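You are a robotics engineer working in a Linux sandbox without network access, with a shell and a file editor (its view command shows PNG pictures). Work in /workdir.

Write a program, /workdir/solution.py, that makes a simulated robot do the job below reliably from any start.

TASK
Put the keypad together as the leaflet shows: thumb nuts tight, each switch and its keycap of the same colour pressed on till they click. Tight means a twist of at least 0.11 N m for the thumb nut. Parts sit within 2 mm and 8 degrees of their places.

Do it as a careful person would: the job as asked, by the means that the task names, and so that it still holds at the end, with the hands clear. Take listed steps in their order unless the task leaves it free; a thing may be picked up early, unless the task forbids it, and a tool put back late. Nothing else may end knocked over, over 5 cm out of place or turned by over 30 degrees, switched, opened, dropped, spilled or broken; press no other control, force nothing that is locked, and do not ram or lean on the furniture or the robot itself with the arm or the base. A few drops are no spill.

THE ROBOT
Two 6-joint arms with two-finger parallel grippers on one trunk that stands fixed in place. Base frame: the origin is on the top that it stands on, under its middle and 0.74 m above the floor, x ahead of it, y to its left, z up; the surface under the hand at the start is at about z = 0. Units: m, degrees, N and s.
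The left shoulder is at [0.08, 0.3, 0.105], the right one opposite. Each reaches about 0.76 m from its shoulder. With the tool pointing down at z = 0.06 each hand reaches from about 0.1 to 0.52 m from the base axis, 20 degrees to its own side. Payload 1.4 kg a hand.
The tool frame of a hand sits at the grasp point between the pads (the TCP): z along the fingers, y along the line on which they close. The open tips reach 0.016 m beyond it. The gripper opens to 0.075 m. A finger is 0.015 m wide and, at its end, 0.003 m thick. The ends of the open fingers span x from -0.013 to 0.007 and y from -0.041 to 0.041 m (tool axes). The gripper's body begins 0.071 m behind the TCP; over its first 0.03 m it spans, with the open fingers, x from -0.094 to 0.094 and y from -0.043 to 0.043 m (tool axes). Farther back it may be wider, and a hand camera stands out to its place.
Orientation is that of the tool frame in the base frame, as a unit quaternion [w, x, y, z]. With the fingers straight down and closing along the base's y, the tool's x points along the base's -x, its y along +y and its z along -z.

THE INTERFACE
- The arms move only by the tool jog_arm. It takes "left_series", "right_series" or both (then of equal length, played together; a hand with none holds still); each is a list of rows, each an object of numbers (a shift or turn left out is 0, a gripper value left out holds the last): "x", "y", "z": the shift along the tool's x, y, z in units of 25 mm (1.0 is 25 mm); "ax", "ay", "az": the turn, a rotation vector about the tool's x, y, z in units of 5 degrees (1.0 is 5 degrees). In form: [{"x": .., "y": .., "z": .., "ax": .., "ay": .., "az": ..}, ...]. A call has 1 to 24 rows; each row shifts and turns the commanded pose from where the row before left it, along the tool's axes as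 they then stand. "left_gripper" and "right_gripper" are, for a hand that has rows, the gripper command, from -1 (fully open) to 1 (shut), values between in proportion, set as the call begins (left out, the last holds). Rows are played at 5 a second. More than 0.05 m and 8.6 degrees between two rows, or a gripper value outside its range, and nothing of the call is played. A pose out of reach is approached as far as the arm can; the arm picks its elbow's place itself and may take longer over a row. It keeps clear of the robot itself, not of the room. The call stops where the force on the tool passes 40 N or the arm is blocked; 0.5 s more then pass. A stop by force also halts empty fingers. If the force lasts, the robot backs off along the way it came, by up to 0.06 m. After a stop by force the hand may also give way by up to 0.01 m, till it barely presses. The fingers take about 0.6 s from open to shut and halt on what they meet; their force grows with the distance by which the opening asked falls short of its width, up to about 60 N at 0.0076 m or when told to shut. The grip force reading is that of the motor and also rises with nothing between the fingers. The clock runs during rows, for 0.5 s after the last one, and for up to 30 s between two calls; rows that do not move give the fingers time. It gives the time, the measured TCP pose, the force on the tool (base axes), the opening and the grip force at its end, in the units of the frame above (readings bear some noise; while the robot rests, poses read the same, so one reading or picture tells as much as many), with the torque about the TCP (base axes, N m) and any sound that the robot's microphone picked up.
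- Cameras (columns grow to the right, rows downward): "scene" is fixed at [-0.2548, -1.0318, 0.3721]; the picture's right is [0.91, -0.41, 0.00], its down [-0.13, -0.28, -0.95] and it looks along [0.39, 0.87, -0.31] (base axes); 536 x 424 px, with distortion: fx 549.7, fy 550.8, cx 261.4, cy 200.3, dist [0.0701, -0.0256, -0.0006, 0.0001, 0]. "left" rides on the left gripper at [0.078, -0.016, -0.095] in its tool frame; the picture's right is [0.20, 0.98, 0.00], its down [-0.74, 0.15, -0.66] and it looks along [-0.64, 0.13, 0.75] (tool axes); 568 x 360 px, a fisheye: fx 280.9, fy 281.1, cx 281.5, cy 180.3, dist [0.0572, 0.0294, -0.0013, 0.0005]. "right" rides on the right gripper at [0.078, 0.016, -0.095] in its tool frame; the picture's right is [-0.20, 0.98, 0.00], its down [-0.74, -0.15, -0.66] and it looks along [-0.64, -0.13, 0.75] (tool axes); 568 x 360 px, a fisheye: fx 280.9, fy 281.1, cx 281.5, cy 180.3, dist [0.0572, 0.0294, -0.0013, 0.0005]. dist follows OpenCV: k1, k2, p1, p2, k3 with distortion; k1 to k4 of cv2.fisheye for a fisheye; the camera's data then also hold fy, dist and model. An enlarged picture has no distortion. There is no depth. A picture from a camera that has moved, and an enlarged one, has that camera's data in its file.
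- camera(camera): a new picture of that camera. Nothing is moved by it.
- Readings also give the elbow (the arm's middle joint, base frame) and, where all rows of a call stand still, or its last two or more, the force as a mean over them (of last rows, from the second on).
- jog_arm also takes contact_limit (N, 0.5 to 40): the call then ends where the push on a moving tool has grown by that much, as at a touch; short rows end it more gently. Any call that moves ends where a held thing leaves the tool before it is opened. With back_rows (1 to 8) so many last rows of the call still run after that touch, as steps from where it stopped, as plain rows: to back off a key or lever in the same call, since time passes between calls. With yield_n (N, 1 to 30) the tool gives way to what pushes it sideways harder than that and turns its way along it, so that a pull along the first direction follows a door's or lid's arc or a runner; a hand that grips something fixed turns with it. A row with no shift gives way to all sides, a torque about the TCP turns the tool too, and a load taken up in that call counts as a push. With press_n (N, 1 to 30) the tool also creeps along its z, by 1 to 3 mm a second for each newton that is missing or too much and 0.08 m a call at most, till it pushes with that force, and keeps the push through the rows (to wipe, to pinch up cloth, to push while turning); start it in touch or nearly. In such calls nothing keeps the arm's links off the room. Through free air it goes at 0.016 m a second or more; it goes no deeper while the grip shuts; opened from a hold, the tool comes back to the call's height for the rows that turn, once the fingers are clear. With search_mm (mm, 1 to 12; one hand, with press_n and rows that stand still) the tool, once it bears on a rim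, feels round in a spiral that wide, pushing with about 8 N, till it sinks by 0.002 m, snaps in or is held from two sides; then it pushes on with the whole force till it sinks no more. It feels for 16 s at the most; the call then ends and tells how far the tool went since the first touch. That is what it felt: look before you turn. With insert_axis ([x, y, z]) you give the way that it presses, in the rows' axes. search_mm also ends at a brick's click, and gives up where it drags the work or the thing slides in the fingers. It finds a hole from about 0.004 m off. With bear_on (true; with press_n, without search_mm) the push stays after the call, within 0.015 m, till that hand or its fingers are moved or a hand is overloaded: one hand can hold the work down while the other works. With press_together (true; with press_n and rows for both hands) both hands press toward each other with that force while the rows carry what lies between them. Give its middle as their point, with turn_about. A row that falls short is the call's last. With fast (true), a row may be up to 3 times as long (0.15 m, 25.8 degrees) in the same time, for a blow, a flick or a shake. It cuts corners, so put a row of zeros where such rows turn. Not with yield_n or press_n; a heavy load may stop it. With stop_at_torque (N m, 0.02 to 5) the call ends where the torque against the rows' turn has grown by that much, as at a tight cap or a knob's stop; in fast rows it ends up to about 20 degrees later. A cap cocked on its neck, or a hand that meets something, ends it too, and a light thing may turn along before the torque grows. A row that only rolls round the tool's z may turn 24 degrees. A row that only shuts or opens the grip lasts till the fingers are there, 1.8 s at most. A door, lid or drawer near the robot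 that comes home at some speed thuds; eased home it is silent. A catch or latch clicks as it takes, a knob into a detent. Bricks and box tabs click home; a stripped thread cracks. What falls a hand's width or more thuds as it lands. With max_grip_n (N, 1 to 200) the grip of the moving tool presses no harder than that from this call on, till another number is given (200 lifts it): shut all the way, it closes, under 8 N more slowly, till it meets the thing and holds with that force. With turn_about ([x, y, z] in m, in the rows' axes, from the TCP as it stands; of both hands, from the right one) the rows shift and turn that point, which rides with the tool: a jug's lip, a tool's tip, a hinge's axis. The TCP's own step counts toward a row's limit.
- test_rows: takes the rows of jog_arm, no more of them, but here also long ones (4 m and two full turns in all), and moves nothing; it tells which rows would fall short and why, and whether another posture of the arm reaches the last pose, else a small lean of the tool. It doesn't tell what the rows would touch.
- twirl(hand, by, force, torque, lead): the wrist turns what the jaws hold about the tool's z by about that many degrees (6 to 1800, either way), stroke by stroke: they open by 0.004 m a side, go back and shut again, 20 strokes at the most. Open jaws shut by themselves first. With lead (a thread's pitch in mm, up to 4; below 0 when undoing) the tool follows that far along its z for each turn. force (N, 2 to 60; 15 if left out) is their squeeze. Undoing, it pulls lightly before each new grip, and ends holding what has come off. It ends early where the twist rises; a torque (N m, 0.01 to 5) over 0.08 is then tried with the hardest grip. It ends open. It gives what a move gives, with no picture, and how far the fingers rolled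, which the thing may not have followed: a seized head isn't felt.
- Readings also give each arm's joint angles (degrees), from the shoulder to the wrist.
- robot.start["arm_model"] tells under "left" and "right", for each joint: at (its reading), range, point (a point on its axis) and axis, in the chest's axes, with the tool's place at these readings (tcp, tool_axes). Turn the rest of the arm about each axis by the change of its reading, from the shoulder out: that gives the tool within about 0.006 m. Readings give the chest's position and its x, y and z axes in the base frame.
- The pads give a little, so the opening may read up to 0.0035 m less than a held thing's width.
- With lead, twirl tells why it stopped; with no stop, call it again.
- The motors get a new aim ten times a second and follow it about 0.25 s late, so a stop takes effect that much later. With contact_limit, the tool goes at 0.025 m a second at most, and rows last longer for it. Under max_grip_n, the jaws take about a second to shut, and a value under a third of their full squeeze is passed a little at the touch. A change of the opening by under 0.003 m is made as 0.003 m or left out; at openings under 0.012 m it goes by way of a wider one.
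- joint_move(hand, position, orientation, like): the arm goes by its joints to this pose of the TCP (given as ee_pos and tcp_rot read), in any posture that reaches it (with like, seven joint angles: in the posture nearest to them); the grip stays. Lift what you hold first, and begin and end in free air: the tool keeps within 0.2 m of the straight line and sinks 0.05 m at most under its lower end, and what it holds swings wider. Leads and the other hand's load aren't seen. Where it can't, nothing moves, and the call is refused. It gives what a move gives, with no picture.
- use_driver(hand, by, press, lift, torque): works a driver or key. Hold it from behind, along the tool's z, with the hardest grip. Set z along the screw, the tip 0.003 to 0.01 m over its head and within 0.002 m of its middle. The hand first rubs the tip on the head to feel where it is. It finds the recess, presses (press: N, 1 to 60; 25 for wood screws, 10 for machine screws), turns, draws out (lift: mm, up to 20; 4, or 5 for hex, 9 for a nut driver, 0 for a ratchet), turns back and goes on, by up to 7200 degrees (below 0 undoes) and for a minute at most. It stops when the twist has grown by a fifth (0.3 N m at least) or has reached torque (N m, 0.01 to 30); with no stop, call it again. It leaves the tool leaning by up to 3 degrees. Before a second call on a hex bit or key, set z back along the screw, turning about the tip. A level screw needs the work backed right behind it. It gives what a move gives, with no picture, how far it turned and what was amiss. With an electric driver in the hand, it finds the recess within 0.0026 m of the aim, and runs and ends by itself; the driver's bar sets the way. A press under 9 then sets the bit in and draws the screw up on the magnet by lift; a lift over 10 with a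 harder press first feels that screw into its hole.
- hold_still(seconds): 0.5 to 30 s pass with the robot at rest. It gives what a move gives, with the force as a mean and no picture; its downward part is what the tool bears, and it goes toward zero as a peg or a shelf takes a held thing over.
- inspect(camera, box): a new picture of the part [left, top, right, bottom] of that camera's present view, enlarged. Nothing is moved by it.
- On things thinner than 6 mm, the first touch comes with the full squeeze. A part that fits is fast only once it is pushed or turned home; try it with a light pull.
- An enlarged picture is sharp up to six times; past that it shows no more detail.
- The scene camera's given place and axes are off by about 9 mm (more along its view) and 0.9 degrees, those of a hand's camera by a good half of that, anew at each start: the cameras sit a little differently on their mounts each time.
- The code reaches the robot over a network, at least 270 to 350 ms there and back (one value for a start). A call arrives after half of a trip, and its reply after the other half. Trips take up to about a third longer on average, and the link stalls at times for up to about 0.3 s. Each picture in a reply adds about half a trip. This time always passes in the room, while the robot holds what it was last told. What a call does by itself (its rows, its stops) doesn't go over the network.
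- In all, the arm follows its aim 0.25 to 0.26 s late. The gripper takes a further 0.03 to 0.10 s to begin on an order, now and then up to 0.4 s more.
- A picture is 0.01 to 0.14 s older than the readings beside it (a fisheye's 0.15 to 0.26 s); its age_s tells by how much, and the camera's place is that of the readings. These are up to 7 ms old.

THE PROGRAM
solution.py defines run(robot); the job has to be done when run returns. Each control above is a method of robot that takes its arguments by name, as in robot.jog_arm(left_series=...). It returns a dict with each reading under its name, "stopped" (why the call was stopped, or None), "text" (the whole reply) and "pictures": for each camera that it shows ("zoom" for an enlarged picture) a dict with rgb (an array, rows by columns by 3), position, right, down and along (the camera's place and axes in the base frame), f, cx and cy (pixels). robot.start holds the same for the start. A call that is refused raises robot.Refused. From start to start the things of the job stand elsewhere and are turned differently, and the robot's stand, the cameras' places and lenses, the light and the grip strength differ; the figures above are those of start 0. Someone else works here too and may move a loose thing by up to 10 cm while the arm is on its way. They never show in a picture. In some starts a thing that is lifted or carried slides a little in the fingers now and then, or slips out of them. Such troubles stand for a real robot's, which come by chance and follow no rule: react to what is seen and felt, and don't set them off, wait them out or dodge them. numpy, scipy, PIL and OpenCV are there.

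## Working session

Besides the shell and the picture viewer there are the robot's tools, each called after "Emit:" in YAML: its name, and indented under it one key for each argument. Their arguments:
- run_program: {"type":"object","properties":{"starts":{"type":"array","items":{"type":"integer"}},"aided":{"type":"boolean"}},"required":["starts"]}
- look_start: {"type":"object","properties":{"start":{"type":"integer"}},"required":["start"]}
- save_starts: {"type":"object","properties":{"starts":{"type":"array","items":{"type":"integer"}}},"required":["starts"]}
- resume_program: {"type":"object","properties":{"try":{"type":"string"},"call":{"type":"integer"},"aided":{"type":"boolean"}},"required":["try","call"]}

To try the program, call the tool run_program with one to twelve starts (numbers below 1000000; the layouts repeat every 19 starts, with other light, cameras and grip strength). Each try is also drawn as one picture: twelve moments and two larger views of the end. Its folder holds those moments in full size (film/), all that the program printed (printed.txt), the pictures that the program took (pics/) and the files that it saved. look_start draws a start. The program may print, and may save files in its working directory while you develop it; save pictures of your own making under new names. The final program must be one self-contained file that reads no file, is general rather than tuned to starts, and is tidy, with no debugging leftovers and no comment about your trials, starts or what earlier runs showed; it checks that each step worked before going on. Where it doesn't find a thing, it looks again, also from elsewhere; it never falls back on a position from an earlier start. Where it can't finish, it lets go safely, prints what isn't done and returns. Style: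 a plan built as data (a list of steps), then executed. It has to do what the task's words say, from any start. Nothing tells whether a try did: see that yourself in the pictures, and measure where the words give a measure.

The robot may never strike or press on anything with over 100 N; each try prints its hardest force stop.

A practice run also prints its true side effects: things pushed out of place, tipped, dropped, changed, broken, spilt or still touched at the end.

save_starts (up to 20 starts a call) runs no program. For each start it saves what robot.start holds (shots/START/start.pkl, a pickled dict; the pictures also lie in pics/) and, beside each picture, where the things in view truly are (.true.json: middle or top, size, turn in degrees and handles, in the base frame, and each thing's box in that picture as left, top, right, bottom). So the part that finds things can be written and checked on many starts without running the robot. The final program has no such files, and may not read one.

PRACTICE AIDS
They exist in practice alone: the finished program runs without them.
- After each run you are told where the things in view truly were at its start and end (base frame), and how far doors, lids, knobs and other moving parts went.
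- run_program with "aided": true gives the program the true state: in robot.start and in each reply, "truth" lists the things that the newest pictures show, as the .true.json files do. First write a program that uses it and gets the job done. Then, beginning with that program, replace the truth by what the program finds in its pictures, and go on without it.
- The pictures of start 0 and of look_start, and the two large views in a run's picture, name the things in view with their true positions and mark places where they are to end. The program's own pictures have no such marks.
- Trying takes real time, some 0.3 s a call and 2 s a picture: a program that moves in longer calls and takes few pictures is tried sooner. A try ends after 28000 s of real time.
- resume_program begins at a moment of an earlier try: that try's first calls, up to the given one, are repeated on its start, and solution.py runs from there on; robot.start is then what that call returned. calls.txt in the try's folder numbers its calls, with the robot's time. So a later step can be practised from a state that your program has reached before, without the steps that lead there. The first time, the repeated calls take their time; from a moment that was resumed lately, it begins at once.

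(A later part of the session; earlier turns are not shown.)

```bash
cd /workdir; cat exp.py; cat solution.py | tail -80; ls runs | tail -20; ls shots/0 shots/0/pics
```

```text
from lib import *
import lib,builtins
def print(*a,**k):
    with open('log.txt','a') as f: builtins.print(*a,**k,file=f)
SH={'case':case_shape(),'board':board_shape(),'plate':plate_shape(),'nut':nut_shape(),'switch':switch_shape(),'keycap':keycap_shape()}
HUE=dict(red=0,orange=24,yellow=48,green=135,blue=222,purple=278,brass=38)
class DevLink(Link):
    def __init__(s,robot): super().__init__(robot); s.n=0; s.truth={}; s.note(robot.start); s.verbose=False
    def note(s,r):
        for t in r.get('truth') or []:
            k=t['name']
            if k=='thumb nut':
                near=[n for n in s.truth if n.startswith('nut') and norm(np.subtract(s.truth[n]['centre'],t['centre']))<0.03]
                k=near[0] if near else 'nut%d'%len([n for n in s.truth if n.startswith('nut')])
            s.truth[k]=t
    def call(s,control,**k):
        r=super().call(control,**k); s.n+=1; s.note(r)
        extra=[l for l in r['text'].split('\n') if not l.startswith(('t:','left_','right_','chest','left joints','right joints','truth')) and 'its own' not in l and 'stops so far' not in l]
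        if extra or r['stopped']: print('   [%d %s]'%(s.n,control),r['stopped'],extra)
        return r
    def __getstate__(s): return {k:v for k,v in s.__dict__.items() if k!='robot'}
class S:
    def __init__(s,robot):
        s.link=DevLink(robot); s.L,s.R=s.arms=[Arm(s.link,n) for n in('left','right')]; s.cal=Calibration(s.arms); s.k=0; s.rel={}
    def save(s,name):
        pickle.dump(s,open(name+'.pkl','wb')); print('CHECKPOINT',name,'call',s.link.n)
    @staticmethod
    def load(robot,path):
        s=pickle.load(open(path,'rb')); s.link.robot=robot; return s
    def cyl(s,a,az,r,z,roll=0): return pose(rot(Z*a.side*(az+roll)*DEG)@DOWN,[0.06+r*np.cos(az*DEG),a.side*(0.3+r*np.sin(az*DEG)),z])
    def go(s,a,T): a.follow([a.joints(T)])
    def dbg(s,view,items,tag):
        im=None; os.makedirs('dbg',exist_ok=True)
        for sh,T,hid in items: im=draw(view,sh,T,hid,im)
        if im is None: im=np.uint8(255*(view.rgb[:,:,::-1]/255.)**0.7)
        s.k+=1; cv2.imwrite(f'dbg/{s.link.n:03d}_{tag}.jpg',im,[1,92])
    def cue(s,v,colour):
        hsv=cv2.cvtColor(cv2.GaussianBlur(v.rgb,(0,0),1).astype(np.float32)/255,cv2.COLOR_RGB2HSV); hue=HUE[colour]
        v.cues['tint']=np.float32((np.abs(wrap(hsv[...,0]-hue))<22)&(hsv[...,1]>(0.55 if 20<hue<60 else 0.42)))
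    def find(s,a,kind,T,key=None,reach=0.04,height=None,tag=''):
        sh=SH[kind]; big=kind in('case','board','plate'); v=a.look(apply(T,sh.corners),reach*0.6)
        fl=overhead(v,apply(T,sh.middle),0.16 if big else 0.045,0.00125 if big else 0.0003)
        c=match_shape(fl,sh,T,range(-9,10,3),(0.9,0.95,1,1.05,1.1),3,v.hiders,reach)
        f=max((fit_shape([v],sh,X_,(4,3,2,1,0.5) if big else (1.5,1,0.6,0.3),v.hiders,None if big else (X_,(.02,)*3,(3,3,20))) for _,X_ in c),key=lambda f:f.score)
        s.dbg(v,[(sh,f.T,v.hiders)],tag or kind); local=inv(v.tool)@f.T
        if key: s.cal.add(v,f,sh.middle,key,True,height)
        T=a.corrected(v.read,v.q)@local; print(' find',kind,round(f.score,2),six(T),a.errors[3:6]); return T
    def track(s,a,sh,T,hiders=(),points=None,margin=0.006,reaches=(2.5,1.5,0.8,0.4),tag='',colour=None,v=None,prior=None):
        v=v or a.look(apply(T,sh.corners) if points is None else points,margin)
        if colour: s.cue(v,colour)
        hid=v.hiders+list(hiders); f=fit_shape([v],sh,T,reaches,hid,prior); s.dbg(v,[(sh,f.T,hid)],tag); f.view=v
        return f
    def show(s,a,msg=''):
        r=s.link.readings; n=a.name
        print(' ',msg,'pose',(a.pose[:3,3]*1e3).round(1),'F',r[n+'_ft_force'],'T',r[n+'_torque'],'w',r[n+'_grip_width'],r[n+'_gripper_force'])
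    def truth(s,*names):
        for n in names:
            t=s.link.truth[n]; print('  TRUTH',n,t['centre'],t['yaw'],t['tilt'],t['foot_top_z'],{k:v for k,v in t.items() if k not in('name','centre','yaw','tilt','foot_top_z','size','box')})
def grasp(x,tip_z,yaw):
    """tool pose in the part's frame"""
    return shift(x*MM,0,tip_z*MM+TIP)@turn(Z,yaw)@pose(DOWN)@shift(-1.5*MM)
def choose(a,P,Q,gs):
    def slack(g):
        qs=[a.joints(T@g) for T in (P,raised(P,0.04),Q,raised(Q,0.03))]
        return -1e3 if any(q is None for q in qs) else -max(abs(q[5]) for q in qs)
    g=max(gs,key=slack); assert slack(g)>-1e3; return g
def pick(s,a,kind,P,Q,gs,width,key,height=None,colour=None,force=40):
    sh=SH[kind]; g=choose(a,P,Q,gs); a.open(0.075)
    s.go(a,raised(P@g,0.045)); P=s.find(a,kind,P,key,height=height)
    a.settle(raised(P@g,0.02),1*MM); a.open(width+0.012)
    f=s.track(a,sh,P,tag='pre',colour=colour); P=f.T; print(' pre',round(f.score,2),six(P))
    a.move(raised(P@g,0.006)); a.settle(P@g); s.show(a,'down'); print('  err',six(inv(P@g)@a.pose))
    a.shut(force); s.show(a,'shut'); a.move(raised(a.pose,0.025)); s.show(a,'up')
    f=s.track(a,sh,a.pose@inv(g),tag='held',colour=colour); a.grip=inv(f.view.tool)@f.T; a.part=kind
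    print(' held',round(f.score,2),six(g@a.grip)); return g
def sight(s,a,ref,C,points=None,margin=0.006,tight=False,tag='ref',extra=(),colour=None):
    before=a.pose; v=a.look(apply(C,ref.corners if points is None else points),margin)
    hid=v.hiders+list(extra)+([(SH[a.part],v.tool@a.grip)] if a.part else [])
    pr=(C,(1*MM,1*MM,0.4*MM),(0.2,0.2,0.4)) if tight else (C,(3*MM,3*MM,1.5*MM),(0.4,0.4,1))
    fs=[fit_shape([v],ref,C@shift(x*MM,y*MM),(2.5,1.5,1,0.5),hid,pr) for x,y in ((0,0),(3,0),(-3,0),(6,0),(-6,0),(0,3),(0,-3))]; f=max(fs,key=lambda f:f.score); print('   ',[round(float(g.score),2) for g in fs]); f.view=v; items=[(ref,f.T,hid)]
    msg=''
    if a.part:
        if colour: s.cue(v,colour)
        H=v.tool@a.grip; g=fit_shape([v],SH[a.part],H,(0.8,0.4),v.hiders,(H,(0.3*MM,)*3,(0.3,)*3)); items.append((SH[a.part],g.T,v.hiders))
        msg=f'held {g.score:.2f} {six(inv(H)@g.T)}'
        if g.score>0.6: a.grip=inv(v.tool)@g.T
    s.dbg(v,items,tag); print(f' sight {f.score:.2f} n{f.seen:.0f} dC',six(inv(C)@f.T),msg,'creep %.1f'%(gap(before,v.tool)[0]/MM)); return f
def steer(s,a,T,within=0.25,tries=10,ends=0.0):
    for k in range(tries):
        a.move(T if k==0 else blend(a.pose,T,0.8),rest=1); e=six(inv(T@a.grip)@a.pose@a.grip)
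        if np.hypot(e[0],abs(e[1])+abs(e[5])*DEG*ends)<within and abs(e[2])<0.5: break
    print('  steer',k+1,e)
def descend(s,a,T,heights):
    for h in heights:
        a.move(raised(T,h*MM)); print('  h',h,'err',six(inv(T@a.grip)@a.pose@a.grip),'F',s.link.readings[a.name+'_ft_force'])
def wiggle(a,radius,turns=3):
    t=np.linspace(0,1,23); z=radius*np.minimum(t*1.2,1)*np.exp(2j*np.pi*turns*t); z=np.r_[z,0]
    a.play([{'x':d.real/25,'y':d.imag/25} for d in np.diff(z)])
def push(a,world,**k):
    d=a.read[:3,:3].T@np.asarray(world,float)/0.025; return a.play([dict(zip('xyz',d.tolist())),{'z':0}],**k)
def rel(a,G): return six(inv(G)@a.pose@a.grip)
def align(s,a,ref,C,site,lift,within=0.5,ends=0,points=None,margin=0.006,colour=None,tries=5):
    for k in range(tries):
        for j in range(3):
            a.move(raised(C@site,lift*MM)@inv(a.grip),rest=1); e=rel(a,C@site)
            if np.hypot(e[0],abs(e[1])+abs(e[5])*DEG*ends)<within and abs(e[2]-lift)<0.8: break
        C=sight(s,a,ref,C,points=points,margin=margin,colour=colour).T; e=rel(a,C@site); print('  rel',e)
        if np.hypot(e[0],abs(e[1])+abs(e[5])*DEG*ends)<within*1.3 and abs(e[2]-lift)<1: break
    return C
def sink(s,a,G,step=1.5,lag=2.0,floor=-1):
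    z0=rel(a,G)[2]; sent=0; wig=0
    while True:
        push(a,-step*MM*Z); sent+=step; e=rel(a,G); behind=sent-(z0-e[2]); print('  sink',e,'lag %.1f'%behind,s.link.readings[a.name+'_ft_force'])
        while behind>lag and e[2]>0.8 and wig<3:
            wig+=1; wiggle(a,0.6+0.6*wig); e=rel(a,G); behind=sent-(z0-e[2]); print('  wiggled',e,'lag %.1f'%behind,s.link.readings[a.name+'_ft_force'])
        if behind>lag or e[2]<floor: return e,behind
def sweep(a,N,hand,angles,**k):
    Ts=[N@turn(Z,t)@hand for t in angles]; P=[a.to_read(T,a.joints(T,-3)) for T in Ts]
    return a.play([row_between(*p) for p in zip(P,P[1:])],**k)
import sys; sys.path.insert(0,'/workdir')
from exp import *
from exp import print
def run(robot):
    s=S(robot); L,R=s.arms; log=[]
    for a in s.arms: s.go(a,s.cyl(a,0,0.24,0.14)); a.find_mount(); a.open(0.075)
    def aim(a,P,d,dist):
        d=unit(d); c=[]
        for r in range(0,360,10):
            Rm=swing(Z,d)@rot(Z*r*DEG)@rot(Y*20*DEG); T=pose(Rm,P-dist*d-Rm@a.mount[:3,3]); q=a.joints(T)
            if q is not None: c.append((abs(q[5]),T))
        return min(c,key=lambda c:c[0])[1]
    s.go(R,aim(R,np.array([0.3,0.25,0.2]),[0,1,0],0.42))
    for roll,w in ((0,0.075),(0,0.01),(90,0.075),(90,0.01),(-90,0.075),(45,0.03)):
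        L.open(w); s.go(L,s.cyl(L,0,0.25,0.09,roll)); L.move(L.pose,rest=1); v=R.look(); log.append((v.rgb,v.f,v.c,v.dist,v.eye,L.pose,L.q,L.opening))
    pickle.dump((log,L.chain),open('u.pkl','wb'))
    s.go(L,s.cyl(L,0,0.24,0.14)); s.go(R,s.cyl(R,0,0.24,0.14))
    for az,r,z,roll in ((45,0.088,0.02,0),(45,0.088,0.02,90),(45,0.12,0.02,0),(45,0.12,0.02,90),(45,0.15,0.02,0),(45,0.18,0.02,0),(-90,0.24,0.02,0),(-90,0.2,0.02,0),(-80,0.27,0.02,0),(0,0.6,0.02,0)):
        T=s.cyl(L,az,r,z,roll); q=L.joints(T)
        rep=robot.test_rows(left_series=[row_between(L.read,T)]); print(az,r,z,roll,q,{k:v for k,v in rep.items() if k not in('truth',)})
    print(robot.start['arm_model']['left'])
011_start2
012_start13
012_start2
013_start2
014_start10
014_start16
014_start2
015_start2
016_start10
017_start2
018_start2
019_start2
020_start2
021_start2
022_start2
023_start2
024_start2
025_start2
026_start10
027_start10
shots/0:
pics
start.pkl

shots/0/pics:
000_left.json
000_left.png
000_left.true.json
000_right.json
000_right.png
000_right.true.json
000_scene.json
000_scene.png
000_scene.true.json
```

```bash
cd /workdir; cat t14.py; cat t16.py; cat mont.py; cat shots/0/pics/000_scene.true.json | head -c 2500
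```

```text
from lib import *
ims=[]
for s in (2,4,15,12):
    L=load(f'runs/008_start{s}'); g=0.002
    xs=np.arange(0.85,-0.15,-g); ys=np.arange(0.85,-0.85,-g)
    P=np.stack(np.broadcast_arrays(xs[:,None],ys[None],np.array(0.)),-1); M=np.zeros(P.shape,np.uint8); best=np.full(P.shape[:2],9.)
    for p in L[1]:
        if p['tag']!='survey': continue
        v=View(p,eye_of(p)); u=v.project(P); im=cv2.remap(v.rgb,np.float32(u),None,cv2.INTER_LINEAR)
        ok=v.inside(u,2)&~((u[...,1]>150)&(np.abs(u[...,0]-284)<(u[...,1]-130)*0.7+10))
        d=np.linalg.norm(P-v.eye[:3,3],axis=-1); f=im.astype(float)+3; gr=np.log(f[...,1]**2/f[...,0]/f[...,2])
        ok&=d<best; M[ok]=im[ok]; best[ok]=d[ok]
    ims.append(np.uint8(255*(M[:,:,::-1]/255.)**0.7))
grid(ims,2,'v/a.png')
from lib import *
ims=[]
for s in map(int,sys.argv[1:]):
    L=load(f'runs/008_start{s}')
    for p in L[1]:
        t=p.get('thing')
        if not t or t['size'][0]>0.03 or t['name']=='cell' or p.get('close'): continue
        v=View(p,eye_of(p)); v.hiders=[(jaws(round(p['width']/MM)),pose(p['tcp'][1],p['tcp'][0]))]
        col,kind=t['name'].split(); hue=HUES.get(col,39); t0=time.time()
        k,f=recognise(v,hue,np.array(t['centre']))
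        tilt=angle(f.T[:3,2],Z); bad=k!=kind or abs(tilt-t['tilt'])>10 or f.score<0.8
        print(s,t['name'],t['tilt'],'close' if p.get('close') else '','->',k,'%.2f tilt %.0f hue %.0f'%(f.score,tilt,hue_of(v,k,f.T) if k else -99),(apply(f.T,SHAPES[kind].middle)-t['centre'])*1e3,'%.1fs'%(time.time()-t0),'BAD'*int(bad))
        if bad: ims.append(crop(draw(v,SHAPES[k or kind],f.T,v.hiders),v.project(apply(f.T,SHAPES[kind].middle) if k else np.array(t['centre'])),110))
if ims: grid(ims,8,'v/a.png')
import sys, cv2, numpy as np
def mont(files, out, cols=3, scale=1.0, label=True):
    ims=[cv2.imread(f) for f in files]
    h=max(i.shape[0] for i in ims); w=max(i.shape[1] for i in ims)
    h=int(h*scale); w=int(w*scale)
    rows=(len(ims)+cols-1)//cols
    M=np.zeros((rows*h,cols*w,3),np.uint8)
    for k,(i,f) in enumerate(zip(ims,files)):
        i=cv2.resize(i,None,fx=scale,fy=scale,interpolation=cv2.INTER_AREA if scale<1 else cv2.INTER_CUBIC)[:h,:w]
        if label: cv2.putText(i,f[-28:],(3,12),cv2.FONT_HERSHEY_SIMPLEX,0.4,(0,255,255),1)
        r,c=divmod(k,cols); M[r*h:r*h+i.shape[0],c*w:c*w+i.shape[1]]=i
    cv2.imwrite(out,M)
if __name__=='__main__':
    mont(sys.argv[4:],sys.argv[1],int(sys.argv[2]),float(sys.argv[3]))
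{"time_s": 0.0, "things": [{"name": "keypad case", "centre": [0.333, -0.187, 0.015], "size": [0.204, 0.054, 0.03], "yaw": -72.0, "tilt": 0, "foot_top_z": [0.0, 0.03], "box": [308, 200, 406, 241]}, {"name": "circuit board", "centre": [0.352, 0.06, 0.013], "size": [0.126, 0.034, 0.005], "yaw": -90.0, "tilt": 0, "foot_top_z": [0.011, 0.016], "box": [298, 179, 321, 193]}, {"name": "switch plate", "centre": [0.334, -0.424, 0.016], "size": [0.194, 0.034, 0.004], "yaw": -90.0, "tilt": 0, "foot_top_z": [0.014, 0.018], "box": [394, 239, 494, 291]}, {"name": "thumb nut", "centre": [0.151, 0.158, 0.012], "size": [0.018, 0.018, 0.012], "yaw": -114.0, "tilt": 0, "foot_top_z": [0.006, 0.018], "box": [205, 182, 214, 188]}, {"name": "thumb nut", "centre": [0.402, -0.426, 0.006], "size": [0.018, 0.018, 0.012], "yaw": -81.0, "tilt": 0, "foot_top_z": [0.0, 0.012], "box": [467, 256, 480, 267]}, {"name": "red switch", "centre": [0.107, 0.104, 0.008], "size": [0.016, 0.016, 0.016], "yaw": -6.0, "tilt": 0, "foot_top_z": [0.0, 0.016], "box": [195, 191, 203, 199]}, {"name": "orange switch", "centre": [0.205, -0.154, 0.008], "size": [0.016, 0.016, 0.016], "yaw": 74.0, "tilt": 0, "foot_top_z": [0.0, 0.016], "box": [285, 220, 294, 230]}, {"name": "yellow switch", "centre": [0.323, 0.15, 0.014], "size": [0.016, 0.016, 0.016], "yaw": 28.0, "tilt": 0, "foot_top_z": [0.006, 0.022]}, {"name": "green switch", "centre": [0.307, -0.037, 0.014], "size": [0.016, 0.016, 0.016], "yaw": 131.0, "tilt": 0, "foot_top_z": [0.006, 0.022], "box": [302, 194, 311, 203]}, {"name": "blue switch", "centre": [0.038, -0.102, 0.008], "size": [0.016, 0.016, 0.016], "yaw": -143.0, "tilt": 0, "foot_top_z": [0.0, 0.016], "box": [192, 224, 204, 233]}, {"name": "purple switch", "centre": [0.437, 0.056, 0.008], "size": [0.016, 0.016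, 0.016], "yaw": 127.0, "tilt": 0, "foot_top_z": [0.0, 0.016], "box": [330, 181, 339, 189]}, {"name": "red keycap", "centre": [0.286, -0.471, 0.012], "size": [0.018, 0.018, 0.012], "yaw": 30.0, "tilt": 0, "foot_top_z": [0.006, 0.018], "box": [427, 276, 444, 289]}, {"name": "orange keycap", "centre": [0.226, -0.254, 0.006], "size": [0.018, 0.018, 0.012], "yaw": -160.0, "tilt": 0, "foot_top_z": [0.0, 0.012], "box": [318, 237, 332, 247]}, {"name": "yellow keycap", "centre": [0.143, -0.448, 0.012], "size": [0.018, 0.018, 0.012], "yaw": 45.0, "tilt": 0, "foot_top_z": [0.006, 0.018], "box": [338, 286, 352, 301]}, {"name": "green keycap", "centre": [0.088, -0.445, 0.006], "size": [0.018, 0.018, 0
```

```bash
cd /workdir; python mont.py v/a.png 2 1.0 start0/pics/000_scene.png shots/0/pics/000_scene.png shots/0/pics/000_left.png shots/0/pics/000_right.png; cat x_cap.py; cat x_boardplate.py
```

```text
import sys; sys.path.insert(0,'/workdir')
from exp import *
from exp import print
def run(robot):
    s=S.load(robot,'/workdir/runs/022_start2/c_keycap.pkl'); a=s.L; C=s.C; case=SH['case']
    sw=shift(HOLES[5]*MM,0,17.3*MM); site=shift(HOLES[5]*MM,0,28.5*MM)
    ref=joined([(case,np.eye(4)),(SH['board'],shift(z=15.25*MM)),(SH['plate'],shift(z=18*MM)),(SH['nut'],shift(-86*MM,0,22*MM)),(SH['switch'],sw)])
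    print('start',rel(a,C@site))
    e,lag=sink(s,a,C@site,floor=-4); C=sight(s,a,ref,C,colour='purple').T; print('sunk',rel(a,C@site))
    axis=(a.read[:3,:3].T@-Z).tolist()
    for f in (10,18,28):
        a.play([{'z':0}]*10,press_n=f,insert_axis=axis); print(f,'pressed',rel(a,C@site),s.link.readings['left_ft_force'])
        C=sight(s,a,ref,C,colour='purple').T; print('   seen',rel(a,C@site))
    a.play([{'z':0}]*2)
    a.open(0.03); a.part=None; a.move(raised(a.pose,0.03)); a.open(0.06)
    f=sight(s,a,ref,C,extra=[(SH['keycap'],C@site)]); g=s.track(a,SH['keycap'],f.T@site,tag='after',v=f.view,colour='purple'); print('CAP in case',six(inv(f.T@site)@g.T),g.score)
import sys; sys.path.insert(0,'/workdir')
from exp import *
from exp import print
def run(robot):
    s=S(robot); L,R=s.arms; tr=s.link.truth; case=SH['case']
    for a in s.arms: s.go(a,s.cyl(a,0,0.24,0.14)); print(a.find_mount(),six(a.stated_mount@inv(a.mount))); a.open(0.075)
    C=tpose(tr['keypad case']); B=raised(tpose(tr['circuit board']),0.003); P=tpose(tr['switch plate'])
    for a in s.arms:
        s.go(a,s.cyl(a,-25,0.27,0.14,-90)); C=s.find(a,'case',C,'case',height=0)
        s.go(a,s.cyl(a,0,0.24,0.14))
    site=shift(z=15.25*MM)
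    g=pick(s,L,'board',B,C@site,[grasp(-30,-1.2,0),grasp(30,-1.2,180)],0.03,'board',height=0.014)
    L.move(at_height(L.pose,0.075)); s.go(L,raised(C@site,0.015)@inv(L.grip)); L.move(raised(C@site,0.012)@inv(L.grip),rest=1)
    C=sight(s,L,case,C).T; C=align(s,L,case,C,site,3.2,ends=60,within=0.6)
    e,lag=sink(s,L,C@site); push(L,(lag-0.5)*MM*Z)
    L.open(0.04); L.part=None; L.move(raised(L.pose,0.03)); L.open(0.075)
    f=sight(s,L,case,C,extra=[(SH['board'],C@site)]); g=s.track(L,SH['board'],f.T@site,tag='after',v=f.view); print('BOARD in case',six(inv(f.T)@g.T),g.score); s.truth('circuit board','keypad case')
    C=f.T; s.rel['board']=site
    s.go(L,s.cyl(L,0,0.24,0.14))
    site=shift(z=18*MM); ref=joined([(case,np.eye(4)),(SH['board'],s.rel['board'])])
    if abs(wrap(heading(P[:3,0])-heading(C[:3,0])))>90: P=P@turn(Z,180)
    g=pick(s,R,'plate',P,C@site,[grasp(-30,-1.5,0),grasp(30,-1.5,180)],0.034,'plate',height=0.014)
    R.move(at_height(R.pose,0.075)); s.go(R,raised(C@site@shift(y=-0.04),0.025)@inv(R.grip)); R.move(raised(C@site@shift(y=-0.04),0.02)@inv(R.grip),rest=1)
    C=sight(s,R,ref,C).T; C=align(s,R,ref,C,site,14.5,ends=86,within=0.7)
    e,lag=sink(s,R,C@site); push(R,(lag-0.5)*MM*Z)
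    R.open(0.044); R.part=None; R.move(raised(R.pose,0.03)); R.open(0.075)
    f=sight(s,R,ref,C,extra=[(SH['plate'],C@site)]); g=s.track(R,SH['plate'],f.T@site,tag='after',v=f.view); print('PLATE in case',six(inv(f.T)@g.T),g.score); s.truth('switch plate','keypad case')
    s.C=C=f.T; s.rel['plate']=site; s.go(R,s.cyl(R,0,0.24,0.14)); s.save('c5')
    ref=joined([(case,np.eye(4)),(SH['plate'],site)])
    N=min((tpose(t) for n,t in tr.items() if n.startswith('nut')),key=lambda T:-T[1,3]); N=pose(C[:3,:3],N[:3,3])
    site=shift(-86*MM,0,22*MM); a=L
    g=pick(s,a,'nut',N,C@site,[grasp(0,4,y) for y in range(0,360,30)],0.018,'nut0',height=0,colour='brass',force=25)
    a.move(at_height(a.pose,0.075)); s.go(a,raised(C@site,0.025)@inv(a.grip))
    C=sight(s,a,ref,C,colour='brass').T; C=align(s,a,ref,C,site,10,colour='brass'); s.C=C; s.save('c6')
    e,lag=sink(s,a,C@site); sight(s,a,ref,C,colour='brass'); s.save('c7')
    for k in range(4):
        r=s.link.call('twirl',hand=a.name,by=720,force=15,lead=0.8); s.show(a,'twirled'); print(rel(a,C@site),a.q)
        v=a.look(apply(C,ref.corners),0.006); s.dbg(v,[],'tw'); s.truth('keypad case',*[n for n in tr if n.startswith('nut')])
```

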